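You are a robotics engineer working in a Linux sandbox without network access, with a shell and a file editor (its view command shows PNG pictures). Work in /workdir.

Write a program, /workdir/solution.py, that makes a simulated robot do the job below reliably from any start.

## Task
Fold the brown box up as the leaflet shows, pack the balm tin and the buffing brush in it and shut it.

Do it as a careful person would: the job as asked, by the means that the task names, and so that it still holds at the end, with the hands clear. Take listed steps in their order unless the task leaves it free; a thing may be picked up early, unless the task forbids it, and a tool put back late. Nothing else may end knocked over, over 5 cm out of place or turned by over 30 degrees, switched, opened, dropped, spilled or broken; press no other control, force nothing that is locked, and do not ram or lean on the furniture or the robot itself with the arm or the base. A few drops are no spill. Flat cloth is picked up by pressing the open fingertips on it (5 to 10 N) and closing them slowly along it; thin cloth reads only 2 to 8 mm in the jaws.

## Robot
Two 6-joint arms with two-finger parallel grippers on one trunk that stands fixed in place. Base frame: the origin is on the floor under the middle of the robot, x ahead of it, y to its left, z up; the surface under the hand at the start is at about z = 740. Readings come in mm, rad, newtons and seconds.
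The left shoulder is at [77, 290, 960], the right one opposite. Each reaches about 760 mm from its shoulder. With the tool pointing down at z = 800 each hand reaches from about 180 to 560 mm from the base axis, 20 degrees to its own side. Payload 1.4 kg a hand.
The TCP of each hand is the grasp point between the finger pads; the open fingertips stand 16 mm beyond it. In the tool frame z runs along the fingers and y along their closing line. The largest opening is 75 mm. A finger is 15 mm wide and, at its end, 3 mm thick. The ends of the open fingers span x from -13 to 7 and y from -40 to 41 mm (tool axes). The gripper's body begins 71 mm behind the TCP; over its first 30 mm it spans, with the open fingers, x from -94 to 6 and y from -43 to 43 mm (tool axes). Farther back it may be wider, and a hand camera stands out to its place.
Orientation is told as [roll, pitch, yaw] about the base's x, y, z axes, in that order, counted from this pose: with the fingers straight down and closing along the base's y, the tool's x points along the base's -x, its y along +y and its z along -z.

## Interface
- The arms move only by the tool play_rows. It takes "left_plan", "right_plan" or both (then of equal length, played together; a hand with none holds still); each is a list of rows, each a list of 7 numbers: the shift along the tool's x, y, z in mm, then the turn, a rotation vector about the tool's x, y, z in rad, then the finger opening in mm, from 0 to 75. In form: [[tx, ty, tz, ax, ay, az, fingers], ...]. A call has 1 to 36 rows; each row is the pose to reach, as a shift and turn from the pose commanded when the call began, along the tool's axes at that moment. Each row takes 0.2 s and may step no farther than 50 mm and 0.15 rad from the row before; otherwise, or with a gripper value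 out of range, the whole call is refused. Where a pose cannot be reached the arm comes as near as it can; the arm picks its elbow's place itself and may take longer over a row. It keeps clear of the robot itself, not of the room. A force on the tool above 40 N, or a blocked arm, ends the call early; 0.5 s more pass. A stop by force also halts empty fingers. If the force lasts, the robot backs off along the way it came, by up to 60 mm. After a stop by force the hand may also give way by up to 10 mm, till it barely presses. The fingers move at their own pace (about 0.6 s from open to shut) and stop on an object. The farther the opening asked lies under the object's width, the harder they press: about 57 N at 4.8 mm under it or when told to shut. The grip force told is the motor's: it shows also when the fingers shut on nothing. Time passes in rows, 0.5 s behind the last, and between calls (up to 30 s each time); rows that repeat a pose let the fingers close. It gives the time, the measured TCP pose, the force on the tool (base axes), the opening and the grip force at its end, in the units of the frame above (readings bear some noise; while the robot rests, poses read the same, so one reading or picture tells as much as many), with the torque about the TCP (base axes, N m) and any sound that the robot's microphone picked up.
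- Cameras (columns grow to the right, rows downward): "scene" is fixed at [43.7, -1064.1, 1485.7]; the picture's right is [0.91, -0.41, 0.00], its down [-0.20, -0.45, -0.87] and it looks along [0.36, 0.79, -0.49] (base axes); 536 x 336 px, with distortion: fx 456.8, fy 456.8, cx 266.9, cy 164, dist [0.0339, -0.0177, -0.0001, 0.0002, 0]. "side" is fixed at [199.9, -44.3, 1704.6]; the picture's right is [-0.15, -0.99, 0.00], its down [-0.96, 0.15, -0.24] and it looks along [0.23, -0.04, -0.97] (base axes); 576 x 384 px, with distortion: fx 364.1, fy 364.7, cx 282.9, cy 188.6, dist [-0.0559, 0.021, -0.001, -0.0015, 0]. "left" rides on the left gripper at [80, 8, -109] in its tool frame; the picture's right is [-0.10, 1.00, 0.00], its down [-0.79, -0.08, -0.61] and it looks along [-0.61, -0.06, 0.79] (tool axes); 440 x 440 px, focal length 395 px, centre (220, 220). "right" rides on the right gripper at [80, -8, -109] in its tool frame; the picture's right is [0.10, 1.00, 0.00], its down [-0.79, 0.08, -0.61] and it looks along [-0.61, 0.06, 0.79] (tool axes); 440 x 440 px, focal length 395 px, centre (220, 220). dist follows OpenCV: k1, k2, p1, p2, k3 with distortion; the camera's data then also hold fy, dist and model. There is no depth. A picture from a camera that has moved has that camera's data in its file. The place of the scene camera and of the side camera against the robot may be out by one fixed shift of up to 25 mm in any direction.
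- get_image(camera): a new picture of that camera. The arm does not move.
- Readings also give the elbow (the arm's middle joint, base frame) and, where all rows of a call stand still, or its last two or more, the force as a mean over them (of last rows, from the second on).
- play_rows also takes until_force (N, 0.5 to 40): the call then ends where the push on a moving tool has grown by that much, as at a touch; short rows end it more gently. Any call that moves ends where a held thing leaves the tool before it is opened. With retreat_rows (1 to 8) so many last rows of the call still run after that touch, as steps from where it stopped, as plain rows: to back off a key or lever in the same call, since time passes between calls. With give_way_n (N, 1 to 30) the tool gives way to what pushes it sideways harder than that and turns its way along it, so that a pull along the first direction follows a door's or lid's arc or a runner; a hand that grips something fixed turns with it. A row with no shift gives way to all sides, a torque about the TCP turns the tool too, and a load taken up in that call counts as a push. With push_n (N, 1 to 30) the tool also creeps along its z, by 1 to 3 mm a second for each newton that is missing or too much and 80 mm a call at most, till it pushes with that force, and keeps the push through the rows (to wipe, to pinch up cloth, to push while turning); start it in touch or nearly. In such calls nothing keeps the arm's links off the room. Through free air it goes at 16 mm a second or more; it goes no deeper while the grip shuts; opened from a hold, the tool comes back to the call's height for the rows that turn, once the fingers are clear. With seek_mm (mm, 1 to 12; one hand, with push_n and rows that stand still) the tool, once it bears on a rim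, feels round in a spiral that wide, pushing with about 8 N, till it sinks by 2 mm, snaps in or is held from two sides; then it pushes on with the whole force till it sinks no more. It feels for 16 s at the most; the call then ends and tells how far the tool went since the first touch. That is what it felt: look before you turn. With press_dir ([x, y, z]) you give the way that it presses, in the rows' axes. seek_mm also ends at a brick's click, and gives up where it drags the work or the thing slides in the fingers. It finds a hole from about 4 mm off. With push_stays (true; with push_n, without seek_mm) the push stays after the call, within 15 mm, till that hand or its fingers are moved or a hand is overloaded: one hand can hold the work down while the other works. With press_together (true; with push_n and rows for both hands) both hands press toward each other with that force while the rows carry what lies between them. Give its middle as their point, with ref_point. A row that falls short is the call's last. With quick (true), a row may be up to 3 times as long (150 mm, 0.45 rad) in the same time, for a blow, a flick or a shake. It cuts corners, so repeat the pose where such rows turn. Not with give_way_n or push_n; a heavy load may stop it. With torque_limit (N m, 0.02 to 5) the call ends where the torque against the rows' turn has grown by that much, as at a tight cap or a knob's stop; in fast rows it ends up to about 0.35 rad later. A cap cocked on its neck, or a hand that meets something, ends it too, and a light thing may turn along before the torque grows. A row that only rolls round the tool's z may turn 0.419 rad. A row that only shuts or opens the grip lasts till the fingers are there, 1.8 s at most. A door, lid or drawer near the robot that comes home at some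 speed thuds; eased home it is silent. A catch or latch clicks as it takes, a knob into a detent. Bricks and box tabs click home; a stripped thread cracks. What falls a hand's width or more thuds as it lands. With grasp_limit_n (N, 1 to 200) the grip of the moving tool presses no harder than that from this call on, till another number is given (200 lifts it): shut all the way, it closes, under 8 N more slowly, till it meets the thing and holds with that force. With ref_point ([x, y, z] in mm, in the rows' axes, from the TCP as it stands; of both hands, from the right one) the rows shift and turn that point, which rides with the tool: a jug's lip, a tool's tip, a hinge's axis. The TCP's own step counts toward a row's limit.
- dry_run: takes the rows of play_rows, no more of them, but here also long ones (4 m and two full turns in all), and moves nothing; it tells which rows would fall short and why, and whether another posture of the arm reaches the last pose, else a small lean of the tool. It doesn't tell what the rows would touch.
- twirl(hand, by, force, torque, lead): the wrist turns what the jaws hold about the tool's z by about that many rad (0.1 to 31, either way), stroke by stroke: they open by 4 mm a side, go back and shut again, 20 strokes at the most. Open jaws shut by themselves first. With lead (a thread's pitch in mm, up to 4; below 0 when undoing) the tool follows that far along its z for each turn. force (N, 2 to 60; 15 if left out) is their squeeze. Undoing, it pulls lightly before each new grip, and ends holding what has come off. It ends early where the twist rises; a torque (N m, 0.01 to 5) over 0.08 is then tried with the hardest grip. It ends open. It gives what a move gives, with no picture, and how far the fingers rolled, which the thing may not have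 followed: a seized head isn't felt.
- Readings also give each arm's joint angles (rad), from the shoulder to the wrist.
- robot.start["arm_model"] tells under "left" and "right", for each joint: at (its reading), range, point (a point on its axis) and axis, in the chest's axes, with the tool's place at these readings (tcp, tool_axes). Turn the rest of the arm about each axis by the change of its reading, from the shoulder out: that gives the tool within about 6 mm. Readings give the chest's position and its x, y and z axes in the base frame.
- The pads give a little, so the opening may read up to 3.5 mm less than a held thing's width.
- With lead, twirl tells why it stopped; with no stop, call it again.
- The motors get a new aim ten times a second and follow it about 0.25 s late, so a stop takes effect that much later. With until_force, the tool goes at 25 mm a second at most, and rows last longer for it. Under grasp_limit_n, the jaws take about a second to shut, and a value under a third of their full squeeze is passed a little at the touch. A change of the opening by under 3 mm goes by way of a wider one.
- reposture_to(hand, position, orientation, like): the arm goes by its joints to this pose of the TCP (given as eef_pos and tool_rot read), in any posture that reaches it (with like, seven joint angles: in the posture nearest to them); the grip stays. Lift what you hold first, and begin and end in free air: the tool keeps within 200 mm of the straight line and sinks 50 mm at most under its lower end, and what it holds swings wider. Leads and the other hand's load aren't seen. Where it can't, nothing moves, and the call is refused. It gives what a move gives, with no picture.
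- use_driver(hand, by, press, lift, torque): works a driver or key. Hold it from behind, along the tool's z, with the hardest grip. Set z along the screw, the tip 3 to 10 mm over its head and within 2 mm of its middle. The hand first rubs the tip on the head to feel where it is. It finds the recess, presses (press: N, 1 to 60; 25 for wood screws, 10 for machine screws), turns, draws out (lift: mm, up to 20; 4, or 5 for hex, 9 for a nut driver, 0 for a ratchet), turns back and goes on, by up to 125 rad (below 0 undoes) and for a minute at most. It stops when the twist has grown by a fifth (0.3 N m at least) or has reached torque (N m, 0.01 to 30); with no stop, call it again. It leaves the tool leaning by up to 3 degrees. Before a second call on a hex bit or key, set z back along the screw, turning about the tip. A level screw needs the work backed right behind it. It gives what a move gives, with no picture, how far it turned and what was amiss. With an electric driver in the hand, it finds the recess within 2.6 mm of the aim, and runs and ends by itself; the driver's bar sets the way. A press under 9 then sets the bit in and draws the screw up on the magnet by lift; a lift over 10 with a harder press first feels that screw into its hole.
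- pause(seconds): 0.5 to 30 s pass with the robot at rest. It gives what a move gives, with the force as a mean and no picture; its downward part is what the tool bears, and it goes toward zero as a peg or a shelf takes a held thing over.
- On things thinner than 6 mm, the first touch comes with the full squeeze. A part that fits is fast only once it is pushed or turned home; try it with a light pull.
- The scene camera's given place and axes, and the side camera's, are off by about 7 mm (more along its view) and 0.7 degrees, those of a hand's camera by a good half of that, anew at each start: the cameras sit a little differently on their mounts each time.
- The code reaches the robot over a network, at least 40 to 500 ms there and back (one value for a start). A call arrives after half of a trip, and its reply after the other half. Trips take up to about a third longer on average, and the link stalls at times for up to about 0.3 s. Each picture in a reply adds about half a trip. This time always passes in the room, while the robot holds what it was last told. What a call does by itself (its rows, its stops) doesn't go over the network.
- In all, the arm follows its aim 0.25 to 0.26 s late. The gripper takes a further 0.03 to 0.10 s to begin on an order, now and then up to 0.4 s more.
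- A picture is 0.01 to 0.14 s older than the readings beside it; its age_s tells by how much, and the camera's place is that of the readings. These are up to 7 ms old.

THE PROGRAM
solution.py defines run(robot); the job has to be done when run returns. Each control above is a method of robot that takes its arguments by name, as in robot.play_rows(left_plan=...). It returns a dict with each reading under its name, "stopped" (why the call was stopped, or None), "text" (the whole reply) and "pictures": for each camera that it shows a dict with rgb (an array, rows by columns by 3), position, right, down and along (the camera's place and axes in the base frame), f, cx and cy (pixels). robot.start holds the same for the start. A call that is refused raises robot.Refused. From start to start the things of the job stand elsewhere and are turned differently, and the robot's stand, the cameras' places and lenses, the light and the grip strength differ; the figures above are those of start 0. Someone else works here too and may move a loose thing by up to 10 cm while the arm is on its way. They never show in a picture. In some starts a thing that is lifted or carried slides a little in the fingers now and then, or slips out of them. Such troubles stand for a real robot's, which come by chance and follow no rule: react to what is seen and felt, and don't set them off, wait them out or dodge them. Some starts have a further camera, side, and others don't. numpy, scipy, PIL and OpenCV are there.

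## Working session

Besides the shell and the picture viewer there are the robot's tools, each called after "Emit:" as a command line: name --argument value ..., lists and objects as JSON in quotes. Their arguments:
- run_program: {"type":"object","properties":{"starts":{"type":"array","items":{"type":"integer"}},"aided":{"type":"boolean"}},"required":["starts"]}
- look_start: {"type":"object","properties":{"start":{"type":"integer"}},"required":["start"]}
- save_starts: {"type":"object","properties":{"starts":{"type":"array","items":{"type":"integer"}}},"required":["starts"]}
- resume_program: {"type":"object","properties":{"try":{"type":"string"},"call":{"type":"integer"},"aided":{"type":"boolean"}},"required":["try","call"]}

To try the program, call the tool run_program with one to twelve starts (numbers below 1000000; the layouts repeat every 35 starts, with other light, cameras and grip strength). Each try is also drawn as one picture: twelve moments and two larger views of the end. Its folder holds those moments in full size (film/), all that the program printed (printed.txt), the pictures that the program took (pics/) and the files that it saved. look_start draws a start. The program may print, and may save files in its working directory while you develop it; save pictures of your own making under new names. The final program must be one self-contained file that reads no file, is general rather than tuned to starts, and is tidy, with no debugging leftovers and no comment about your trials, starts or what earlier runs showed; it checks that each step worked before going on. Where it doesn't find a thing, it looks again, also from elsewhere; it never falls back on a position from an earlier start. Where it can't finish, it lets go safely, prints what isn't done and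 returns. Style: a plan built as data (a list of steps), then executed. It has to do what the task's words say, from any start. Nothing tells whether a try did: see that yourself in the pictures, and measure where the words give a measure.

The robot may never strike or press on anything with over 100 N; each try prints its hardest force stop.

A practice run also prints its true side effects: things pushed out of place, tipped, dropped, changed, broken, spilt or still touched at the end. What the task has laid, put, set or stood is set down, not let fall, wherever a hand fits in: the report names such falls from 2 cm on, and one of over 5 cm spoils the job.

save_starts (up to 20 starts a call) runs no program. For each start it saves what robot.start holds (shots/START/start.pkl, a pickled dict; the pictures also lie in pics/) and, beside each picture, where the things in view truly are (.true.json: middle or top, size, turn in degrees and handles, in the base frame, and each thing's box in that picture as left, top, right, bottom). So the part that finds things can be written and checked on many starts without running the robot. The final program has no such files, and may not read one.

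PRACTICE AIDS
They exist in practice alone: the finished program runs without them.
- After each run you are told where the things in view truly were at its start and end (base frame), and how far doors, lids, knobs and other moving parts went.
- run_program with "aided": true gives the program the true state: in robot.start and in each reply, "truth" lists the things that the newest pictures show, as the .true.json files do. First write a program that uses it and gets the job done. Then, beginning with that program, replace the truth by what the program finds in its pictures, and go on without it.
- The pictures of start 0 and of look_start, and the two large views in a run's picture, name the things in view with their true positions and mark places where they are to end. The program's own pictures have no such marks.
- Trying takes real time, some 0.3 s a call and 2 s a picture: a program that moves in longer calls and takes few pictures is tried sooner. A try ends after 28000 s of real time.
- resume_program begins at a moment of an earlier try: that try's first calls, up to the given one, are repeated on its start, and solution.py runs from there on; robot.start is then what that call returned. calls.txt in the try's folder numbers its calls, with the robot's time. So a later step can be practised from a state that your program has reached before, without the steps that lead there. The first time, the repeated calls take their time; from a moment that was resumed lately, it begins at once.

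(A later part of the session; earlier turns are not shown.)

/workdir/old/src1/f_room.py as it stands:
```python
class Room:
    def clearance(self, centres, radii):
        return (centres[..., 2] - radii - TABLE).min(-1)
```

```bash
cd /workdir; cat /tmp/simA.txt /tmp/simB.txt; tools/log.sh 086
```

```text
2 ok slides 9 asides 0 [ 399. -134.] -12  calls 342 cpu 71
3 ok slides 5 asides 0 [378.  37.] 174 90 calls 307 cpu 61
4 ok slides 8 asides 0 [375.  10.] 175 90 calls 331 cpu 65
5 ok slides 9 asides 0 [ 372. -200.] -10  calls 340 cpu 81
6 ok slides 8 asides 1 [ 401. -166.] -3 9 calls 346 cpu 65
7 ok slides 7 asides 0 [395.  63.] -176 9 calls 324 cpu 62
8 ok slides 9 asides 0 [375.  46.] 175 90 calls 339 cpu 85
9 ok slides 9 asides 2 [448. 110.] -179 9 calls 361 cpu 92
11 ok slides 9 asides 0 [365.  37.] 176 90 calls 338 cpu 78
12 ok slides 7 asides 0 [382.  48.] 175 90 calls 323 cpu 69
13 ok slides 7 asides 0 [389.  91.] -169 9 calls 323 cpu 69
14 ok slides 12 asides 0 [ 358. -131.] -13  calls 365 cpu 82
15 ok slides 9 asides 0 [442. 106.] -174 9 calls 338 cpu 64
16 ok slides 8 asides 0 [398.  39.] -179 9 calls 330 cpu 67
17 ok slides 7 asides 0 [381.  36.] 176 90 calls 324 cpu 67
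19 ok slides 10 asides 3 [316. -73.] -25 90 calls 384 cpu 121
20 ok slides 10 asides 0 [ 448. -135.] -10  calls 347 cpu 68
21 ok slides 9 asides 0 [ 438. -119.] -6 9 calls 341 cpu 73
22 ok slides 8 asides 1 [370. -90.] -7 90  calls 347 cpu 81
24 ok slides 9 asides 0 [458.  42.] 178 90 calls 339 cpu 74
25 While about to roll the front wall over: there is no free way for the right hand. slides 4 asides 0 [ 425. -114.] -147 calls 169 cpu 44
26 ok slides 10 asides 0 [429. 291.] -160 9 calls 345 cpu 72
27 ok slides 7 asides 0 [398.  77.] -180 9 calls 320 cpu 65
28 ok slides 10 asides 1 [ 343. -156.] -19  calls 362 cpu 98
29 there is no place on the table from which to fold the right side slides 1 asides 1 [ 417. -240.] -7 2 calls 28 cpu 16
31 ok slides 9 asides 1 [396.  63.] -177 9 calls 349 cpu 74
33 While about to roll the front wall over: there is no free way for the right hand. slides 4 asides 0 [ 362. -184.] 159  calls 170 cpu 37
34 ok slides 9 asides 1 [ 392. -146.] -7 9 calls 348 cpu 72
== 086_start35
 survey off [-0.23 4.27 0.32] calls 122 lift Rside L 0.9/0.6 c138 @433,-98,-149 rs11 !d[2 5]-0; lift Lside L 1.0/0.5  glance #2 d[-1 4]+0 c155 ls3; lift Lside L 1.0/0.4 c171; lift Rside L 0.9/0.5 c187 rs23; lift Lside L 0.8/0.4 c202 ls16; lift Lside L 0.9/0.5 c217 ls23; fold Rside L 0.7/0.1 c232 rs84 rbe-9 ! rbe-8; slide RRside to [433 -139] 102  glance #14 d[3 -7]-0 c246 @434,-139,103 ! rbe-8 tin [-24.  -8.]; fold Lside R 0.9/0.9 W:box has moved. c257 ls26 x2 ! rbe-7 brush [-20.  -4.]; fold Lside R 1.0/0.8 W:box has moved. c268 x2 ! rbe-7 brush [-30.  -6.]; fold Lside R 1.0/0.9 W:box has moved. c283 x3 ! rbe-7 brush [-30.  -6.]; fold Lside R 1.0/0.7 W:an item has moved. c295 ls23 rbe-5 x2 ! tin [-24.  -6.] brush [-12.  -2.]; fold Lside R 1.0/0.7 W:box has moved. c306 x2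 ! brush [-30.  -6.]; fold Lside R 1.0/0.6 W:box has moved. c314 ls18 lfe-3 !d[2 6]-0 ls-6 brush [-24.  -6.]; fold Lside R 1.0/0.7  glance #28 d[2 9]-1 c329 ls87 lfe-11 lbe-11 ! brush [-24.  -4.]; fold Rback ear L 0.2/0.2 W:box has moved. c350 ls84 rbe0 x2 !d[2 4]-0 brush [-30.  -6.]; slide RLside to [383 -260] 1  glance #32 d[2 4]-0 c370 @401,-259,3 x3 ! brush [-30.  -6.]; fold Lfront ear R 1.0/1.0 c400 lfe87 x3 ! brush [-30.  -6.]; fold Lback ear R 1.0/0.9 c433 lbe96 x3 ! brush [-22.  -9.]; fold Rfront ear R 0.7/0.7 c460 ls81 rfe86 x2 !d[-5 -1]+1 brush [-22.  -9.]; fold Rback ear R 0.9/0.9  glance #40 d[-5 -1]+1 c489 rbe90 x3; lift inner wall R 1.0/1.0  glance #42 d[-8 -1]-0 c512 iw8 x3; lift inner wall R 1.0/1.0  glance #44 d[-9 -2]+0 c537 wt6 x3; slide RRside to [418 -131] -138 W:an item has moved. c554 x3 ! brush [-10.   1.]; slide RRside to [419 -129] -138 W:an item has moved. c570 x3 !d[ 2 -1]+0 brush [-27.  -9.]; slide RLside to [394 -204] 172  glance #50 d[2 -1]+0 c584 @400,-205,171 ls84 !d[4 1]+1 brush [-30.  -6.]; lift inner wall R 1.0/1.0  glance #52 d[10 3]-0 c600 wt12 iw12 !d[4 1]-0 wt-5 iw+5 brush [-30.  -6.]; roll front wall over L 0.6/0.1  glance #54 d[4 1]-0 c648 ls88 fw51 wt43 iw65 x3 ! brush [-30.  -6.]; roll front wall over L 0.6/0.0 W:box has moved. c664 fw58 wt39 iw70 !d[8 2]-0 fw+6 brush [-30.  -6.]; slide RRside to [395 -41] -170  glance #58 d[8 2]-0 c684 @401,-40,-170 fw53 x3 ! brush [-30.  -6.]; roll front wall over L 0.6/0.2  glance #60 d[6 -4]-1 c730 x3 ! wt+11 iw+25 brush [-12.   4.] FIXED; roll front wall over L 0.7/0.2  glance #62 d[7 -3]-0 c774 fw89 wt83 iw95 ck2 x3; lift Lwing R 0.9/0.9 c797 lw19 ck2 x3; lift Rwing R 0.9/0.9 W:Rarm stopped (row 21 at 40 N c818 @391,-42,-170 ck2 x3 ! tin [-24.  -8.] brush [-10.   4.]; slide RLside to [541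 -167] 100 c832 @540,-159,103 rs89 ck2  !d[0 5]+0 tin [-24.  -8.] brush [-10.   4.]; lift Rwing R 1.0/1.0  glance #70 d[0 5]+0 c855 ls91 rw20 ck2 x3 ! brush [-22.  -4.]; fold Lwing R 1.0/0.9 W:an item has moved. c871 ck2 x3 ! brush [-22.  -4.]; fold Lwing R 1.0/0.6 W:an item has moved. c883 rw23 ck2 x2 !d[2 5]-0 tin [-24.  -8.] brush [-22.  -2.]; fold Lwing R 1.0/0.8  glance #76 d[2 4]-0 c898 lfe90 lw89 ck2  !d[ 1 12]-0 tin [-18.  -8.] brush [-22.  -2.] FIXED; fold Rwing R 1.0/0.7 W:box has moved. c909 fw101 ck2 x2 ! tin [-18.  -8.] brush [-30.  -6.]; fold Rwing R 1.0/0.4  glance #80 d[1 4]+1 W:fingers missed Rwing. c921 ck2  !d[1 3]-0 fw+12 tin [-21. -10.] brush [-22.  -2.]; fold Rwing R 1.0/0.5  glance #82 d[2 5]+0 W:fingers missed Rwing. c933 ck2  ! tin [-24.  -8.] brush [-30.  -6.]; fold Rwing R 1.0/0.5  glance #84 d[2 6]+1 c948 @548,-168,104 rw88 ck2  !d[2 8]+0 tin [-24.  -8.] brush [-30.  -6.] FIXED; slide RRside to [548 -118] 144 c968 @557,-111,143 fw95 ck2 x3 ! fw+6 tin [-24.  -8.] brush [-12.   1.]; lift flap R 1.0/1.0 W:Rarm stopped (row 20 at 41 N c985 rs86 rw85 f14 ck2 x2 !d[3 2]-0 tin [-24.  -8.] brush [-30.  -6.]; lift flap R 1.0/1.0  glance #90 d[7 1]-0 W:Rarm stopped (row 1 at 45 N c1008 rs89 fw91 rw88 f30 ck2 x3 ! brush [-27.  -4.]; fold flap R 1.0/0.9  glance #92 d[7 4]-1 c1024 f63 ck2  !d[5 1]+1 brush [-27.  -4.]; slide RRside to [402 -93] -148  glance #94 d[14 9]+0 c1044 @415,-76,-147 ck2 x3 ! brush [-27.  -4.]; raise lid and back wall R 0.7/0.6 c1077 lbe93 bw29 ck2 x3; pack tin L 1.0/0.9 c1098 fw88 ck2; pack brush L 1.0/0.6 W:brush is not where it was. c1105 ck2  ! brush [-10.   1.]; pack brush L 1.0/0.6 c1125 ck2; slide LLside to [388 125] -167 c1145 @388,111,-166 f66 ck2 x3; shut lid R 1.0/0.9  glance #104 d[-3 0]-1 c1180 bw85 l95 f87 ck2  ! brush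 [ 0. -4.]; end t 2791.9 cpu 499
== 086_start36
 survey off [-3.1 -8.21 -0.5 ] calls 55 lift Lside R 0.9/0.9 c70 @379,-323,-4; lift Lside R 1.0/1.0 c86 @341,-306,-7 !d[0 3]-0; lift Rside R 1.0/1.0 c100 rs15; lift Rside R 1.0/1.0  glance #6 d[-1 3]+0 c115 rs23 ! brush [5. 0.]; set brush R[495 18] to [260 -600] c132; set tin R[262 -32] to [350 -600] c148; slide Rpress to [362 -307] -8 c160 @353,-309,-8; lift Lside R 0.8/0.8 c176 @324,-288,-11 ls12; slide Rpress to [374 -288] -11 c189 @357,-287,-11 ls9; lift Lside R 1.0/1.0 c206 ls18 ! ls-5; slide Rpress to [425 -84] -12 W:Rarm stopped (row 19 at 40 N c220 @383,-192,-10 ls21; slide Rpress to [433 -42] -10  glance #20 d[-1 2]+0 c234 @416,-121,-10; slide RLside57 to [391 -71] -70  glance #22 d[3 3]+0 c248 @405,-87,-67 ls35 !d[-2  2]+0; fold Rside R 1.0/0.8  glance #24 d[-3 2]+0 c263 rs88 rfe-12 rbe-13 !d[0 2]-0; fold Lside R 0.9/0.6  glance #26 d[1 3]-0 c278 ls88 lfe-10 lbe-11 !d[-1  3]-1; fold Lfront ear L 0.7/0.6  glance #28 d[1 2]-0 c301 lfe87 !d[0 3]-0; fold Lback ear L 0.7/0.5  glance #30 d[-1 5]-1 c324 lbe94 !d[-2  2]-0; slide RLside to [350 -11] 3 c337 @363,-14,1 !d[3 2]+0; fold Rfront ear R 0.9/0.8  glance #34 d[3 2]-0 c361 rfe86 !d[3 3]+0; fold Rback ear L 0.8/0.7  glance #36 d[4 2]-0 c384 rbe88 !d[2 4]+0; lift inner wall R 1.0/0.8 c401 @367,-29,-2 wt3 iw15 !d[2 1]+1; roll front wall over R 0.3/-0.1 c442 fw88 wt84 iw95 ck2  !d[2 2]-0; slide RLside to [419 -202] 28  glance #42 d[2 4]+0 c455 @427,-198,29 ck2; lift Lwing L 0.9/0.9  glance #44 d[3 -2]+0 c471 lw22 ck2; lift Rwing R 1.0/1.0 c487 rw19 ck2  !d[2 1]+0; slide RLside to [476 -127] 49 c500 @482,-133,47 ck2  !d[3 0]-0; fold Rwing L 1.0/0.8  glance #50 d[2 -3]-0 c516 rw89 ck2; slide RLside to [518 -10] 119 c530 @527,-11,118 ck2  !d[ 0 -3]+0; fold Lwing R 1.0/0.8 c545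 lw88 f3 ck2  !d[-1 -3]+1; lift flap L 1.0/0.6  glance #56 d[-2 -4]+0 W:Larm stopped (row 1 at 40 N c559 f0 ck2  !d[-2 -1]-1; lift flap L 1.0/0.6  glance #58 d[-1 -4]-1 c575 f18 ck2  !d[-1 -2]-0; slide RRside to [355 -24] -175  glance #60 d[-1 -2]-0 c589 @368,-21,-176 ck2  !d[-3  0]-0; fold flap R 1.0/0.9  glance #62 d[-3 -4]-0 c604 f65 ck2  !d[-3 -2]-0 rfe-5; slide LRside to [304 8] -108  glance #64 d[-3 -1]-0 c618 @305,7,-109 ck2  !d[-3  2]+0 rfe-5; raise lid and back wall R 1.0/0.9  glance #66 d[-3 -1]+0 c642 bw26 ck2  !d[-4  1]-1 rfe-5 brush [-10.   0.]; pack tin R 1.0/1.0 c662 rs91 ls91 ck2  !d[-4  1]-1 rfe-5 brush [-10.   0.]; pack brush R 0.9/0.8 W:a place is out of Rarms reach. c669 ck2  !d[-4  2]-1 rfe-5; pack brush R 1.0/0.8 c686 ck2  !d[-4  1]-1 rfe-5; slide RRside to [331 -141] -18  glance #71 d[-4 1]-0 c699 @329,-136,-19 ck2  !d[0 3]-0 rfe-5; shut lid L 1.0/0.9  glance #73 d[0 4]-0 c737 bw87 l93 f87 ck2  ! rfe-5 lbe+5; end t 1735.7 cpu 222
== 086_start37
 survey off [-1.41 0.21 0.58] calls 55 lift Rside R 1.0/0.6 c69 @506,-290,159 rs3; lift Rside R 0.9/0.7 c84 rs12; lift Rside R 1.0/0.8 c101 rs24; slide RRside35 to [440 -364] 91 c115 @447,-378,92 rs47; lift Lside R 1.0/1.0 c130 ls20; fold Rside R 1.0/0.9 c145 rs87 rfe-10 rbe-11; fold Lside R 1.0/0.7 c160 ls88 lfe-12 lbe-11; slide RLside to [404 -353] -17 c173 @413,-357,-14; fold Lfront ear R 1.0/0.9  glance #16 d[-1 -2]-1 c196 lfe88; fold Rfront ear R 0.8/0.8  glance #18 d[1 -3]-0 c220 rfe88; fold Lback ear R 0.9/0.8 c244 lbe94; fold Rback ear R 0.6/0.5 c266 rbe89; lift inner wall R 1.0/1.0 c280 iw9 ! wt-9 iw+8; lift inner wall R 1.0/1.0 c296 wt12 ! wt-9 iw+8; slide RLside to [398 -156] -133 c309 @400,-164,-131 ! wt-9 iw+8; roll front wall over L 0.4/-0.0 c347 fw88 wt85 iw95 ck2; lift Rwing R 1.0/0.8 c364 rw16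 ck2; lift Rwing R 1.0/0.8 W:Rarm stopped (Rhand out of reach, approached as far as arm can: row 1 (row 1: arm cant take that pose from this posture; short by 0.0 mm and 0.087 rad)). c382 rs90 rw26 ck2; slide RLside to [368 -237] -100 c395 @362,-237,-102 ck2; fold Rwing R 1.0/0.8 c410 rw89 ck2; lift Lwing R 1.0/0.6 c426 lw13 ck2; lift Lwing R 1.0/0.6 c444 lw33 ck2; fold Lwing R 1.0/0.5 c459 lw86 ck2; slide RLside to [393 -162] -172  glance #46 d[-2 -2]-1 c472 @396,-161,-171 ls91 ck2; lift flap R 1.0/1.0 c487 f23 ck2; fold flap R 1.0/0.8 c502 f67 ck2; slide RLside to [399 -173] -141 c515 @401,-171,-143 ck2; raise lid and back wall R 1.0/0.9 c538 bw30 l5 ck2; pack tin R 1.0/0.9 c558 ck2; pack brush L 1.0/0.6 W:brush is not where it was. c566 ls94 ck2; pack brush R 1.0/0.6 W:brush is not where it was. c574 rw86 ck2; pack brush L 1.0/0.4 W:brush is not where it was. c582 ck2; pack brush L 1.0/0.4 W:a place is out of Larms reach. c589 ck2; pack brush L 1.0/0.6 W:a place is out of Larms reach. c596 ck2; pack brush R 1.0/0.5 W:brush is not where it was. c604 ck2; pack brush R 1.0/0.6 W:Rarm stopped (row 5 : held thing Ltool; commanded pose is now measured one). c617 ck2; Trouble(it did not manage to pack brush) [(run, 2670), (main, 2692), (complete, 2194)] [] end t 1310.0 cpu 145
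== 086_start39
 survey off [-2.13 -1.64 -0.2 ] calls 56 lift Rside R 1.0/1.0 c71 @394,-192,145 rs17; lift Rside R 1.0/1.0 W:Rarm stopped (row 1 at 45 N c88 rs26; lift Lside R 1.0/0.6 c104 ls13; lift Lside R 0.9/0.7 c119 ls21; slide LRside46 to [413 -190] 145 W:Larm stopped (Lhand out of reach, approached as far as arm can: row 31 (row 31: arm would meet robots body; short by 16.0 mm and 0.035 rad)). c126; slide LRside46 to [413 -190] 145 c140 @425,-207,143 rs43; fold Rside R 0.4/-0.1 c156 rs87 rfe-11 rbe-10; slide RRside to [401 -175] 125 c169 @407,-175,125; fold Lside R 0.9/0.5  glance #15 d[2 -2]+1 c184 ls87 lfe-10 lbe-9; fold Rback ear L 0.5/0.3 c208 rbe93; fold Rfront ear L 0.3/0.1 c231 rfe87; slide RLside to [409 -322] 15 c244 @420,-313,16; fold Lfront ear R 1.0/1.0 c267 lfe90; fold Lback ear R 1.0/0.9 c291 lbe96; lift inner wall R 1.0/0.8 c306 iw4 ! wt-5 iw+5; lift inner wall R 1.0/0.8 c321 wt5 iw12; set tin R[450 48] to [320 -600] c336; slide RLside to [395 -45] -4 c349 @397,-52,-2; roll front wall over R 0.7/0.3 W:Larm stopped (Lhand out of reach, approached as far as arm can: row 10 (row 10: arm would meet other arm; short by 28.0 mm and 0.017 rad)). While letting go, Larm stopped (Lhand out of reach, approached as far as arm can: row 2 (row 2: arm would meet other arm; short by 3.0 mm and 0.0 rad)). c385 fw89 wt84 iw95 !d[0 3]+0 lbe+5 wt+7 iw-6; press tabs home R 1.0/0.9 c397 rs90 ck2  ! lbe+5 wt-5 iw+6; slide RLside to [421 -300] 8 c410 @409,-302,6 ck2  ! lbe+5 wt-5 iw+6; lift Rwing R 1.0/1.0 c424 rw10 ck2  ! lbe+5 wt-5 iw+6; lift Rwing R 1.0/1.0 c440 rw24 ck2  ! lbe+5 wt-5 iw+6; lift Lwing R 0.7/0.6 W:Rarm stopped (row 20 at 41 N c455 lw8 ck2  ! lbe+5 wt-5 iw+6; lift Lwing R 0.4/0.4 c470 ls90 lw20 ck2  ! lbe+5 wt-5 iw+6; slide RRside to [509 -284] 89 c483 @513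,-289,87 ck2  ! lbe+5 wt-5 iw+6; fold Rwing R 1.0/0.7 c498 @518,-271,89 rs93 rw91 ck2  ! lbe+5 wt-5 iw+6; fold Lwing R 0.9/0.8  glance #52 d[3 0]-0 c513 lw93 ck2  ! lbe+5 wt-5 iw+6 lw+5; slide RRside to [420 -205] 157 c526 @431,-202,156 ck2  ! lbe+5 wt-5 iw+6 lw+5; lift flap R 1.0/1.0 c541 f18 ck2  ! lbe+5 wt-5; fold flap R 1.0/0.6 W:fingers missed flap. c553 ck2  ! lbe+5 f-5; lift flap R 1.0/0.8  glance #60 d[-2 -1]+0 c569 f30 ck2  ! lbe+5; fold flap R 1.0/0.7 c584 lw89 f67 ck2  ! lbe+5 wt-5 iw+5; slide RRside to [364 -195] -146 c597 @368,-195,-148 ck2  ! lbe+5 wt-5 iw+5; raise lid and back wall R 1.0/0.8 c621 bw28 l6 ck2  ! lbe+5 wt-5 iw+5 bw-5 l+6; pack tin R 1.0/1.0 c639 ls93 ck2  ! lbe+5 wt-5 iw+5 bw-5 l+5; pack brush R 1.0/0.7 W:a place is out of Rarms reach. c646 rw88 ck2  ! lbe+5 wt-5 iw+5 bw-5 l+5; pack brush L 1.0/0.6 c667 ck2  ! ls+5 lbe+5 wt-5 iw+5 bw-5 l+5; slide RLside to [344 -170] -18 c681 @346,-176,-20 ck2  ! lbe+5 wt-5 iw+5 l+5; shut lid L 1.0/0.8  glance #74 d[-2 27]+1 Trouble(box cannot be made out any more) [(run, 2670), (main, 2692), (complete, 2204), (look, 2648), (record, 2645), (<lambda>, 2648), (look, 1917)] [] end t 1814.9 cpu 199
== 086_start41
 survey off [-0.29 1.04 0.2 ] calls 55 set brush R[475 -35] to [680 -90] c75 @478,-287,-173; set tin R[360 -30] to [350 -600] c93; slide Rpress to [452 -287] -173  glance #2 d[-3 0]+0 c106 @459,-287,-172; lift Rside R 0.3/0.3  glance #4 d[0 -3]+0 W:Rarm stopped (row 21 at 40 N c120 !d[-2 -2]+0; lift Rside R 0.4/0.4 c136 @409,-280,-172 ! rs+19 FIXED; lift Lside R 1.0/1.0 c150 ls13; lift Lside R 1.0/1.0 c164 !d[ 0 -3]-0; lift Lside R 1.0/1.0 c179 ls23 !d[ 1 -4]-0; set brush R[658 -90] to [620 -600] c194 ls20 !d[ 0 -3]-0; slide Rpress to [463 23] -171 c209 @465,-44,-170; lift Rside L 1.0/0.5 c224; lift Rside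 L 1.0/0.5 c240 !d[ 0 -4]+0; lift Rside R 0.8/0.5 c255 rs8; lift Rside R 0.9/0.5 c272 rs20 !d[-2 -2]+0; slide RRside57 to [425 -228] 112 c286 @437,-232,114 rs48 !d[ 3 -2]-0 tin [  30. -182.] brush [ 8. -2.]; fold Rside R 1.0/0.9 c301 rs87 rfe-11 rbe-10 !d[4 0]+1 brush [ 8. -2.]; fold Lside R 1.0/0.7  glance #29 d[2 -2]+1 c316 ls87 lfe-11 lbe-12 !d[2 1]-0 brush [ 8. -2.]; slide RLside to [388 -234] 3 c329 @391,-234,5 !d[-2  2]+0 brush [ 8. -2.]; fold Lfront ear R 1.0/1.0 W:an item has moved. c345; fold Lback ear R 1.0/0.9 c369 lbe96 !d[0 3]+0 tin [  32. -182.]; fold Lfront ear R 1.0/1.0  glance #37 d[-1 3]-0 c391 lfe87; fold Rfront ear R 1.0/1.0 c415 rfe84; fold Rback ear R 0.5/0.5 c438 rbe89 !d[2 2]+0; lift inner wall R 1.0/1.0 c453 iw8 !d[-1  4]+0 wt-7 iw+8 tin [  30. -182.]; lift inner wall R 1.0/1.0 W:an item has moved. c461 ! wt-7 iw+7; lift inner wall R 1.0/0.8 c478 wt6 !d[-2  3]-0 wt-5 iw+6; slide RLside to [432 -188] -32 c491 @436,-186,-30 !d[-4  2]+0 wt-5 iw+6; roll front wall over R 1.0/0.6 c530 rs90 fw88 wt84 iw95 ck2  ! rfe-5 wt-5 iw+5 tin [  30. -182.]; slide RLside to [419 -340] 0 c543 @423,-339,0 ck2  !d[1 3]-0 rfe-5 wt-5 iw+5; lift Rwing R 1.0/0.9 c559 rw19 ck2  ! wt-5 iw+5; lift Lwing R 0.7/0.7 W:Rarm stopped (row 1 at 40 N c572 ck2  ! wt-5 iw+5 brush [13. -4.]; lift Lwing R 0.6/0.5 c589 lw12 ck2  ! wt-5 iw+5 tin [  32. -182.] brush [13. -4.]; lift Lwing R 0.5/0.5 W:an item has moved. c597 ck2  ! wt-5 iw+5 brush [13. -4.]; lift Lwing R 0.5/0.5  glance #63 d[1 3]+1 W:Rarm stopped (row 1 at 47 N c613 lw23 ck2  ! wt-5 iw+5; slide RLside to [595 -92] 59 c626 @603,-97,58 ck2  ! wt-5 iw+5; fold Rwing L 1.0/0.8 c642 ls90 rw86 ck2  ! wt-5 iw+5; fold Lwing L 1.0/0.6  glance #69 d[2 1]+0 c657 lw87 ck2  !d[1 5]-0 wt-5 iw+5; lift flap R 1.0/0.6  glance #71 d[1 5]-0 c674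 f21 ck2  !d[3 1]-0 wt-5 iw+5; fold flap R 1.0/0.7  glance #73 d[3 3]-1 c689 f64 ck2  ! wt-5 iw+5; slide RLside to [385 -110] -153  glance #75 d[2 -3]-0 c702 @390,-110,-154 ck2  ! wt-5 iw+5; raise lid and back wall R 1.0/0.9 c727 bw27 l4 ck2  !d[ 0 -3]+0 wt-5 iw+5; pack tin R 1.0/1.0 c745 ck2  !d[ 0 -3]-0 wt-5 iw+5; pack brush R 1.0/0.7 c765 ck2  ! wt-5 iw+5 brush [ 12. -11.]; slide RRside to [389 -108] -5 c778 @390,-102,-5 ck2  ! wt-5 iw+5 brush [-3. 21.]; shut lid L 0.8/0.7 c815 rfe90 lfe90 lbe89 wt88 iw91 bw87 l84 f91 ck2  !d[-1  4]+0 lbe+6 f-30 brush [-7. 18.] FIXED; shut lid L 0.8/0.3 c853 l93 f87 ck2  ! l+8 brush [-5. 10.]; end t 1935.2 cpu 223
== 086_start44
 survey off [-0.25 -2.28 -0.18] calls 56 lift Lside R 1.0/0.4 c72 @482,-62,160; lift Lside R 1.0/0.4 c88 ls4; lift Rside R 0.8/0.4 c104 rs13; lift Lside R 1.0/0.4 c119 ls7; lift Rside R 0.8/0.4 c135 rs28; lift Lside R 1.0/0.4 c151 ls10; lift Lside R 0.9/0.3 c166 ls13 lbe-3; slide RRside35 to [473 -115] 119 c180 @490,-126,121 rs47; fold Rside R 1.0/0.8  glance #16 d[0 4]+1 c195 rs88 rfe-13 rbe-12; lift Lside R 1.0/0.8 c210 ls22; fold Lside R 1.0/0.6  glance #20 d[3 -2]+0 c225 ls87 lfe-12 lbe-12; fold Rback ear L 0.5/0.2 c251 rbe95; slide RLside to [471 -196] 14 c264 @480,-191,16; fold Lfront ear R 1.0/0.9  glance #26 d[-1 -4]+0 c287 lfe81 ! lfe-7; fold Lback ear R 1.0/0.9 c310 lbe96 ! lfe-7; slide RLside to [435 -193] -14 c323 @440,-189,-12 ! lfe-7; fold Rfront ear R 0.7/0.7 c348 rfe83 ! lfe-7; lift inner wall R 1.0/1.0 c362 wt7 iw9 ! lfe-7 wt+6 iw-9; slide RLside to [465 -171] -31 c375 @470,-168,-30 ! lfe-7 wt+6 iw-8; roll front wall over R 1.0/0.6 W:Rarm stopped (row 3 at 41 N c401 rs84 fw54 wt13 iw33 ! lfe-7 wt-7 iw+5; roll front wall over R 1.0/0.4 c441 rs88 lfe88 wt49 iw69 ! lfe-7 wt+7 iw+24 FIXED; roll front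 wall over R 1.0/0.6 c480 fw88 wt84 iw95 ck2; slide RLside to [434 -372] 4 c493 @445,-369,3 ck2; lift Rwing R 0.9/0.9 c510 rw24 ck2  !d[ 1 -2]-0; slide RRside to [579 -420] 83  glance #48 d[-2 -4]-0 c523 @572,-424,81 ck2; fold Rwing R 1.0/0.9  glance #50 d[-5 -1]+0 c538 rw91 ck2  !d[-2 -1]-0; lift Lwing R 0.9/0.9  glance #52 d[-5 0]-0 c554 lw17 ck2  ! lw-5; lift Lwing R 0.9/0.9  glance #54 d[-4 -2]-0 c569 lw35 ck2; fold Lwing R 1.0/0.6 c584 lw89 ck2; slide RLside to [557 -428] 30  glance #58 d[-3 -3]+1 c597 @561,-419,32 ck2  !d[ 0 -3]-0; lift flap R 1.0/1.0  glance #60 d[-3 -2]-0 c612 ls90 f17 ck2  !d[-1 -3]+1 f-5; fold flap R 1.0/1.0  glance #62 d[-1 -3]+1 c627 f63 ck2; slide RLside to [441 -113] -127  glance #64 d[-2 0]-0 c641 @448,-118,-128 ck2; raise lid and back wall R 1.0/0.9  glance #66 d[2 1]+0 c664 bw21 l7 ck2  ! bw-5 l+7; raise lid and back wall R 1.0/0.9 c688 ls93 bw27 ck2  ! bw-6 l+8; pack tin L 1.0/0.8 c709 ck2  ! bw-6 l+8; pack brush L 1.0/0.6 c728 ck2  ! bw-6 l+9; slide RLside to [426 -116] -8 c742 @432,-110,-9 ck2  ! bw-6 l+8; shut lid L 1.0/0.9  glance #75 d[3 -1]+0 c781 @363,-41,1 fw91 bw64 l68 rw88 ck2  ! bw-7 l+7 f-9 tilt1; slide RRside to [438 -116] -9 W:there is no free way for Rhand. c787 rfe90 rbe88 bw51 l47 f71 ck2 x2 ! rfe-5 rbe+5 bw-6 l+6 f-40 FIXED; slide RLside to [439 -90] -9 c800 @439,-86,-9 ck2; shut lid L 1.0/0.7 c837 bw84 l93 f87 ck2; end t 1927.8 cpu 204
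== 086_start46
 survey off [-0.45 -4.09 -0.44] calls 55 lift Rside R 0.9/0.7 c71 @426,-175,177; lift Rside R 1.0/1.0 W:Rarm stopped (row 20 at 42 N c86 rs11; lift Rside R 1.0/1.0 W:Rarm stopped (row 16 at 41 N c101 rs16; lift Lside R 1.0/0.7 c115 ls5; lift Rside R 1.0/1.0 c132 rs20; lift Lside R 1.0/1.0 c148 ls19; set brush R[468 128] to [380 -540] c163 ! brush [15. -6.]; set tin R[588 82] to [560 -510] c181 ! brush [15. -6.]; set tin R[562 -505] to [560 -570] W:fingers missed tin. c192 ! brush [15. -6.]; set tin R[635 -508] to [620 -600] c209; slide Rpress to [433 -176] 177 c223; slide RRside57 to [464 -203] 148 c237 @486,-206,148 rs43; slide RRside to [461 -156] 118 c251 @474,-168,118 rs46; fold Rside R 1.0/0.9 c266 rs88 rfe-11 rbe-11; fold Lside R 1.0/0.6 c281 ls87 lfe-9 lbe-10; slide RRside to [457 -21] 160 c294 @462,-25,158; fold Rfront ear L 1.0/1.0 c318 rfe86; fold Rback ear L 1.0/0.8 c342 rbe96; fold Lback ear R 0.3/0.3 c365 lbe87; slide RRside to [388 -1] -164 c378 @394,-4,-165; fold Lfront ear L 0.9/0.9  glance #36 d[-4 -3]+1 c402 lfe87; lift inner wall L 1.0/0.6 c417 @369,13,-162 iw6; lift inner wall R 0.7/0.5 c432 wt7 iw11 ! wt+5 iw-9; roll front wall over L 0.3/0.0  glance #42 d[1 -3]+0 c472 fw89 wt85 iw95 ! wt+9 iw-8; press tabs home L 1.0/1.0 c485 ck2  ! brush [ -5. -11.]; lift Rwing R 1.0/1.0 c500 rw7 ck2  ! brush [ -5. -11.]; lift Rwing R 1.0/1.0 c516 rw17 ck2  ! brush [ -5. -11.]; lift Rwing R 1.0/1.0 c533 rw24 ck2  ! brush [ -5. -11.]; lift Lwing R 1.0/1.0 c548 lw18 ck2; slide RLside to [306 -216] -84 c561 @297,-198,-87 ck2; fold Rwing R 1.0/0.9 c576 ls91 rw88 ck2; lift Lwing R 1.0/0.8 c592 lw25 ck2; fold Lwing R 1.0/0.6 c607 rs91 lw89 ck2; lift flap R 0.7/0.6 c622 f20 ck2; slide RLside to [352 -16] -160 c635 @350,-16,-158 ck2; fold flap R 1.0/0.8  glance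 #66 d[-1 -3]+0 c650 f66 ck2; raise lid and back wall R 0.8/0.7 c672 bw32 ck2; pack tin R 1.0/0.7 c690 rs88 ck2; pack brush R 1.0/1.0 c708 ck2; slide RRside to [358 61] 180 c721 @361,65,180 ck2; shut lid R 1.0/0.9 c758 bw87 l92 f87 ck2  ! rbe+6 wt+5 brush [1. 5.]; end t 1899.1 cpu 234
== 086_start50
 survey off [0.09 -3.78 -0.63] calls 56 lift Lside R 0.6/0.2 c71 @506,-202,-6 ls4; lift Lside R 0.8/0.4 c85 ls11; lift Lside R 0.6/0.4 c100 ls20; slide RLside35 to [478 -237] 29 c114 @494,-229,30 ls46; slide RLside to [469 -329] 80 c128 @477,-313,80 ls49; lift Rside R 1.0/1.0  glance #10 d[1 3]+0 c143 rs18; fold Lside R 1.0/0.9 c158 ls87 lfe-9 lbe-10; fold Rside R 1.0/0.7  glance #14 d[-1 3]-0 c173 rs88 rfe-12 rbe-13; slide RLside to [437 -259] -11 c186 @449,-259,-11; fold Lfront ear R 1.0/0.9 c208 lfe88; fold Lback ear R 1.0/0.9 c232 lbe97; fold Rfront ear R 0.6/0.5 c255 rfe88; slide RLside to [448 -383] 19 c268 @456,-384,18 ls84; fold Rback ear R 0.9/0.8 c291 rbe91; lift inner wall R 1.0/0.8 c307 iw3; lift inner wall R 1.0/0.8 c322 iw13 !d[-3 -1]+1 wt-6 iw+5; lift inner wall R 1.0/0.8 c338 wt7; slide RLside to [449 -205] -31 c351 @456,-206,-30 !d[-2  1]-0; roll front wall over R 1.0/0.5 c390 fw89 wt85 iw95 ck2  ! ls-6 wt-5 iw+6; slide RLside to [439 -308] 11 c403 @450,-306,11 rs91 ck2  !d[1 3]+0 wt-5 iw+6; lift Rwing R 0.9/0.8 c417 rw19 ck2  ! wt-5 iw+6; slide RLside to [555 -432] 80 c430 @558,-437,79 ls89 ck2  ! wt-5 iw+6; lift Lwing R 1.0/1.0 c447 lw21 ck2  ! wt-5 iw+6; fold Rwing R 1.0/0.8  glance #46 d[-1 2]-0 c462 rw88 ck2  ! wt-5 iw+6; fold Lwing R 1.0/0.7 c477 lw88 ck2  !d[-2  2]+0 wt-5 iw+6; slide RLside to [512 -410] 29 c490 @516,-413,31 ck2  ! wt-5 iw+6; lift flap R 1.0/1.0 c504 f12 ck2  ! wt-5 iw+6; lift flap R 1.0/1.0 W:Rarm stopped (Rhand out of reach, approached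 as far as arm can: row 1 (row 1: arm cant take that pose from this posture; short by 0.0 mm and 0.087 rad)). c519 f28 ck2  ! wt-5 iw+6; fold flap R 1.0/1.0 c534 f66 ck2  ! wt-5 iw+6; slide RLside to [496 -301] 84 c547 @505,-302,82 ck2  ! wt-5 iw+6; slide RRside to [455 -52] -148 c560 @478,-56,-149 ck2  ! wt-5 iw+6; raise lid and back wall R 0.5/0.4 c582 bw33 ck2  ! wt-5 iw+6; pack tin L 1.0/0.8 c603 ck2  ! wt-5 iw+6; Trouble(there is no place on table from which to pack brush) [(run, 2670), (main, 2692), (complete, 2196)] [] end t 1326.6 cpu 158
== 086_start55
 survey off [1.05 -0.2 0.2 ] calls 55 lift Rside R 1.0/0.6 c70 @519,-206,150 rs8; lift Rside R 0.9/0.7 c85 rs18; lift Lside R 1.0/0.4 c101 ls3; lift Lside R 1.0/0.4 c115; slide RRside35 to [454 -385] 90 c129 @466,-389,92 rs48 ls6; lift Lside R 1.0/1.0 c144 ls19; fold Rside R 1.0/0.9 c159 rs88 rfe-11 rbe-11; fold Lside R 1.0/0.6 c174 ls88 lfe-11 lbe-12; slide RRside to [445 -311] -167 c187 @449,-313,-169; fold Rback ear R 1.0/0.9 c210 rbe96; fold Rfront ear R 0.8/0.5 c236 rfe88 !d[2 2]+0; fold Lfront ear R 0.7/0.6 c261 lfe87; slide RRside to [477 -286] 142 c274 @484,-282,143; fold Lback ear R 0.9/0.8 c297 lbe88; lift inner wall R 1.0/0.6 c312 iw4; lift inner wall R 1.0/0.6 c328 iw10; lift inner wall R 1.0/0.6 c344; lift inner wall R 1.0/0.6 c359; lift inner wall R 1.0/0.6  glance #36 d[-1 2]+0 c376 iw14 !d[1 2]-0; slide RRside to [439 -270] -162 c389 @448,-270,-163; lift inner wall R 1.0/1.0 c405 wt9 ! wt+6 iw-11; slide RLside to [472 -224] -43 c418 @469,-221,-44 ! wt+7 iw-10; roll front wall over R 1.0/0.6 W:inner wall did not go down. c449 fw50 wt21 iw56 ! ls+5 wt+8 iw-8; roll front wall over R 1.0/0.4 W:inner wall did not go down. c480 rbe93 wt16 ! ls+7 wt+11 iw-7; roll front wall over R 1.0/-0.1 c522 wt48 iw68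 ! wt+37 iw+27 FIXED; roll front wall over R 1.0/0.6 W:Rarm stopped (row 2 at 44 N c550 fw54 wt51 ! iw-6; roll front wall over R 1.0/0.0 W:Rarm stopped (row 2 at 42 N c576 wt47; slide RLside to [471 -184] -54 c589 @475,-184,-52; roll front wall over R 0.7/0.3 c626 fw89 wt84 iw95 ck2; slide RLside to [555 -341] 8 c639 @562,-338,8 ck2; slide RLside to [562 -338] 38 c652 @569,-336,36 ck2; lift Rwing R 0.8/0.8 c667 rw13 ck2; lift Lwing R 1.0/0.8 c682 lw11 ck2; lift Lwing R 0.9/0.7 c699 lw21 ck2; lift Rwing R 0.5/0.4 c715 rw24 ck2; slide RLside to [597 -386] 86 c728 @605,-390,85 ck2; fold Rwing R 1.0/0.9 c743 ls91 rw89 ck2; fold Lwing R 1.0/0.7 c758 lw88 ck2; slide RLside to [565 -461] 36 c771 @571,-456,37 ck2; lift flap R 1.0/1.0 W:Rarm stopped (row 21 at 40 N c785 f15 ck2; lift flap R 1.0/0.8  glance #80 d[-3 -3]+0 W:Rarm stopped (row 1 at 47 N c802 f29 ck2; fold flap R 1.0/0.8 c817 f65 ck2; slide RLside to [445 -346] -10 c830 @463,-353,-11 ck2; slide RRside to [438 -178] -131  glance #86 d[2 -2]+1 c843 @431,-185,-128 rs91 ck2; raise lid and back wall R 0.9/0.8  glance #88 d[2 -3]+0 c869 bw25 l3 ck2; pack tin R 1.0/1.0 c888 ck2; pack brush L 1.0/0.7 c907 ck2  !d[ 2 -3]+0; slide RLside to [429 -161] -7 c921 @437,-163,-9 ck2  ! brush [-1.  8.]; shut lid L 1.0/0.8 c967 lfe90 rbe89 wt80 iw99 bw83 l67 f69 ck2 x3 ! wt-60 iw-95 bw-30 l-23 rw+20 f+55 FIXED; shut lid L 0.9/0.3 W:box has moved. c977 @489,-190,-11 bw36 l39 f74 ck2  ! f+9; shut lid L 0.9/0.2 c1013 bw87 l93 f87 ck2  ! brush [1. 8.]; end t 2362.9 cpu 238
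== 086_start61
 survey off [4.02 3.2 -0.14] calls 55 lift Rside L 1.0/0.6 c70 @504,287,-140 rs10; lift Rside L 1.0/0.6 c87 rs22; slide LRside46 to [573 183] -109 c101 @585,191,-112 rs47; fold Rside L 0.7/0.5 c116 rs88 rfe-12 rbe-12 !d[3 1]+0; lift Lside L 1.0/0.5 c131 ls4 !d[3 0]+0; lift Lside L 1.0/0.5  glance #10 d[2 2]+0 c147 !d[ 3 -3]+0; lift Lside L 1.0/0.5  glance #12 d[3 1]+0 c163 ls7; lift Lside L 1.0/0.5 c179; lift Lside L 1.0/0.4 c194 !d[ 4 -1]-0; lift Lside L 1.0/0.4 c210 ls10 !d[ 3 -1]-0; slide LRside to [515 199] -115 c223 @520,203,-115; lift Lside L 1.0/0.6 c239 ls20 !d[ 2 -2]+0; slide LRside to [593 101] -94 c252 @600,101,-95 !d[3 0]-1; fold Lside L 1.0/0.7 c267 ls88 lfe-11 lbe-12; slide LRside to [537 238] -173 c280 @541,245,-171; fold Rfront ear L 1.0/0.9 c304 rfe88; fold Rback ear L 1.0/0.7 c327 rbe94; slide LRside to [394 394] -142 c340 @388,396,-140 !d[ 3 -1]+0; fold Lfront ear L 1.0/0.9 c363 lfe86; slide LLside to [542 76] -29 c377 @541,71,-30 !d[ 0 -4]-0; fold Lback ear L 0.7/0.4 c400 lbe95 !d[ 0 -3]+0; slide LLside to [443 348] -141  glance #42 d[2 -2]+1 c414 @445,352,-140 !d[ 1 -3]+0; lift inner wall L 1.0/1.0 W:Larm stopped (row 24 at 40 N c428 iw3; lift inner wall L 1.0/0.8 c443 rs85 wt3 iw14 ! lfe+6; slide LRside to [509 188] -130 c456 @513,182,-131 ! lfe+6; roll front wall over L 1.0/0.6 c496 fw88 wt85 iw95 ck2; slide LRside to [618 190] 159  glance #52 d[2 2]-0 c509 @624,193,159 rs88 ck2; slide LRside to [649 218] 79 c522 @650,223,80 ck2; lift Rwing L 1.0/1.0 c537 rw17 ck2; lift Lwing L 1.0/1.0 c554 lw21 ck2; fold Lwing L 1.0/0.6 c569 lw89 ck2; fold Rwing L 0.9/0.4 c584 rw90 ck2; slide LLside to [554 223] 39 c597 @563,223,39 ck2; lift flap L 1.0/1.0 W:Larm stopped (row 1 at 40 N c609 ck2; lift flap L 1.0/0.8 c626 f18 ck2; fold flap L 1.0/1.0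 c641 f65 ck2; slide LLside to [538 107] -29 c654 @529,115,-28 ls91 ck2  !d[-2 -2]+0; set tin L[282 278] to [380 510] c671 ck2; slide LLside to [483 141] -48 c684 @487,135,-47 ck2; raise lid and back wall L 0.5/0.4 c707 bw28 l4 ck2; pack tin L 1.0/1.0 c727 rw87 ck2  !d[ 1 -3]+0; pack brush L 1.0/0.7 c745 rs91 ck2; slide LLside to [488 238] -168 c758 @493,237,-166 ck2; shut lid R 0.7/0.2  glance #84 d[2 23]+1 Trouble(box cannot be made out any more) [(run, 2670), (main, 2692), (complete, 2204), (look, 2648), (record, 2645), (<lambda>, 2648), (look, 1917)] [] end t 1629.7 cpu 205
== 086_start65
 Trouble(there is no free way for Rhand) [(run, 2670), (main, 2691), (survey, 2640), (survey, 1830), (park, 1700), (go, 1682), (go, 1679)] [] end t 5.1 cpu 3
== 086_start67
 Trouble(there is no free way for Lhand) [(run, 2670), (main, 2691), (survey, 2640), (survey, 1830), (park, 1700), (go, 1681), (park, 1700), (go, 1679)] [] end t 0.0 cpu 3
```

```bash
cd /workdir && for d in runs/086*; do echo $d $(stat -c '%y' $d/store.pkl | cut -c12-19) $(ls $d/pics | wc -l) $(stat -c '%y' $d/pics/$(ls $d/pics | tail -1) | cut -c12-19) $(du -sm $d | cut -f1); done; df -h /workdir | tail -1; stat -c '%y' /tmp/simA.txt /tmp/simB.txt; ls runs/086_start39 runs/086_start39/pics | head -20; cat dev/tape.py; cat src/f_room.py; ls dev tools
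```

```text
runs/086_start35 01:32:11 772 00:00:00 99
runs/086_start36 01:15:27 382 00:00:00 52
runs/086_start37 01:07:03 336 00:00:00 47
runs/086_start39 01:14:55 388 00:00:00 52
runs/086_start41 01:18:10 434 00:00:00 58
runs/086_start44 01:17:22 408 00:00:00 57
runs/086_start46 01:17:18 388 00:00:00 52
runs/086_start50 01:07:58 326 00:00:00 47
runs/086_start55 01:23:21 488 00:00:00 67
runs/086_start61 01:14:18 426 00:00:00 60
runs/086_start65 00:45:03 8 00:00:00 6
runs/086_start67 00:45:20 8 00:00:00 6
/dev/vda        252G  3.2G   79G   4% /
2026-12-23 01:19:58.898051630 +0000
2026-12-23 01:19:03.720643454 +0000
runs/086_start39:
calls.txt
film
film.png
log.txt
pics
printed.txt
solution.py
store.pkl

runs/086_start39/pics:
000_left.json
000_left.png
000_right.json
000_right.png
000_scene.json
000_scene.png
000_side.json
000_side.png
004_left.json
"""tape.py try from to [creases...]: the calls of a run in the box's true axes"""
import sys,glob
exec(''.join(open(f).read() for f in sorted(glob.glob('/workdir/src/*.py'))+['/workdir/dev/x.py']))
print=builtins.print
def rows(t):
    S=pickle.load(open(glob.glob(f'/workdir/runs/{t}*')[0]+'/store.pkl','rb')); out=[]
    for e in S['tape']:
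        c,yaw,tilt,ang=e['box'] or ((0,0,0),0,0,{}); b=Box(vec(*c[:2],np.radians(yaw))+S['off'],ang); e['B']=b; e['tilt']=tilt; e['z']=c[2]
        for h in SIDE:
            r=e['r']; q=np.array(r[h+'_joint angles'])[[0,1,3,4,5,6]]; q2=solve(h,np.array(r[h+'_eef_pos']),Rotation.from_euler('xyz',r[h+'_tool_rot']).as_matrix()@HAND_DOWN); q=q2 if np.isfinite(q2).all() else q
            p,R=true_pose(h,S['cal'][h],q); e[h]=(b.to_own(p+R@TIP),b.axes.T@R,np.array(r[h+'_contact_force'])@b.axes,r[h+'_finger_gap'],q)
            if h+'_plan' in e['a']:
                e['hand']=h
                if 'aim' in e: e['lag']=((np.array(r[h+'_eef_pos'])+Rotation.from_euler('xyz',r[h+'_tool_rot']).as_matrix()@HAND_DOWN@TIP)-(e['aim'][0]+e['aim'][1]@TIP))@b.axes
    return S
I=lambda v:','.join(str(int(round(x))) for x in v)
def dump(S,a,z,names,skip=('swing',)):
    h='right'; P=None; L=None
    for e in S['tape']:
        h=e.get('hand',h)
        if a<=e['n']<=z and e['who'][0] not in skip:
            b=e['B']; tip,R,F,g,q=e[h]; mv=''
            if P is not None and (norm(P.to_own(b.origin))>1.5 or abs(wrap(b.place[2]-P.place[2]))>.02): mv=f' box{I(P.to_own(b.origin)[:2])},{np.degrees(wrap(b.place[2]-P.place[2])):.0f}'
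            if mv or P is None: P=b
            if L!=e['log'] and L is not None: print(*[l[:90] for l in S['log'][L:e['log']] if not l.startswith(' ')],sep='|')
            L=e['log']
            print(e['n'],h[0].upper(),e['who'][0][:6],I(tip),'F'+I(F),f'g{g:.0f}',('lag'+I(e['lag'])) if 'lag' in e else '','a'+I([b.angles[n] for n in names])+mv,f'tilt{e["tilt"]}' if e['tilt'] else '','STOP' if e['r']['stopped'] else '','click' if 'click' in e['r']['text'] else '')
def crease_names(a): return [n for k in a for n in ORDER if ''.join(w[0] for w in n.split())==k]
if __name__=='__main__': dump(rows(sys.argv[1]),int(sys.argv[2]),int(sys.argv[3]),crease_names(sys.argv[4:]))
# ---------------------------------------------------------------- the room

CELL = 10.
CELLS = grid(np.arange(0, 1100, CELL), np.arange(-1000, 900, CELL))
LOW_THINGS, TALL_THINGS = 35., 330.


def distance_map(mask):
    """Distance in mm from the marked cells; below zero within them."""
    if not mask.any():
        return np.full(mask.shape, 1000.)
    return np.where(mask, .5 - ndimage.distance_transform_edt(mask), ndimage.distance_transform_edt(~mask) - .5) * CELL


def look_up(table, points):
    index = np.moveaxis((points[..., :2] - CELLS[0, 0]) / CELL, -1, 0)
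    return ndimage.map_coordinates(table, index, order=1, mode='nearest')


class Room:
    """Where the table's top is, and what stands on it."""

    def __init__(self, top, low, tall):
        self.top, self.low, self.tall = top, low, tall
        self.from_top, self.from_low, self.from_tall = map(distance_map, (top, low, tall))

    def with_items(self, items):
        low = self.low.copy()
        for item in items:
            own = item.to_own(np.dstack([CELLS, 0 * CELLS[..., 0]]))
            low |= inside(item.outline(), own, CELL / 2)
        return Room(self.top, low, self.tall)

    def on_top(self, points):
        """How far within the table's edges."""
        return -look_up(self.from_top, points)

    def clearance(self, centres, radii):
        height = centres[..., 2] - TABLE
        rooms = [np.hypot(np.maximum(look_up(distances, centres), 0), np.maximum(height - top, 0))
                 for distances, top in ((self.from_low, LOW_THINGS), (self.from_tall, TALL_THINGS))]
        return (np.minimum(*rooms) - radii).min(-1)

    def fit(self, box, places):
        """By how many mm the box at these places keeps on the table and off other things."""
        cloud = box.cloud()
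        cloud = cloud[np.argsort(-cloud[:, 2])]
        cloud = cloud[np.unique(np.round(cloud[:, :2] / 24), axis=0, return_index=True)[1]]
        fit = self.on_top(on_places(places, grid([-65, 65], [-45, 45, 95], [0.]))).min((1, 2, 3))
        near = fit > -40
        points = on_places(places[near], cloud)
        front = np.where(cloud[:, 2] > 15, SLAB_FRONT + 12, 115.)
        fit[near] = np.minimum.reduce([fit[near], look_up(self.from_low, points).min(-1) - 18,
                                       look_up(self.from_tall, points).min(-1) - 26, (points[..., 0] - front).min(-1)])
        return fit


dev:
all.py
cal0.py
cam.py
e1.py
e10.py
e11.py
e12.py
e13.py
e14.py
e15.py
e16.py
e17.py
e18.py
e19.py
e2.py
e20.py
e21.py
e22.py
e23.py
e24.py
e25.py
e26.py
e27.py
e28.py
e29.py
e3.py
e30.py
e31.py
e32.py
e33.py
e34.py
e35.py
e36.py
e37.py
e38.py
e39.py
e4.py
e40.py
e41.py
e42.py
e43.py
e44.py
e45.py
e46.py
e47.py
e48.py
e49.py
e5.py
e50.py
e51.py
e52.py
e6.py
e7.py
e8.py
e9.py
exp.py
exp2.py
exp3.py
f1.py
f2.py
feas.py
fit0.py
kin.py
l1.py
layouts.pkl
lib0.py
lifts.py
model.py
off.py
r1.py
r2.py
replay.py
resume.py
rooms.pkl
s1.py
s2.py
sim.py
tape.py
tip.py
v0.py
v1.py
v2.py
v3.py
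why.py
x.py

tools:
cal.py
ed.py
log.sh
mk.sh
mont.py
res.py
```

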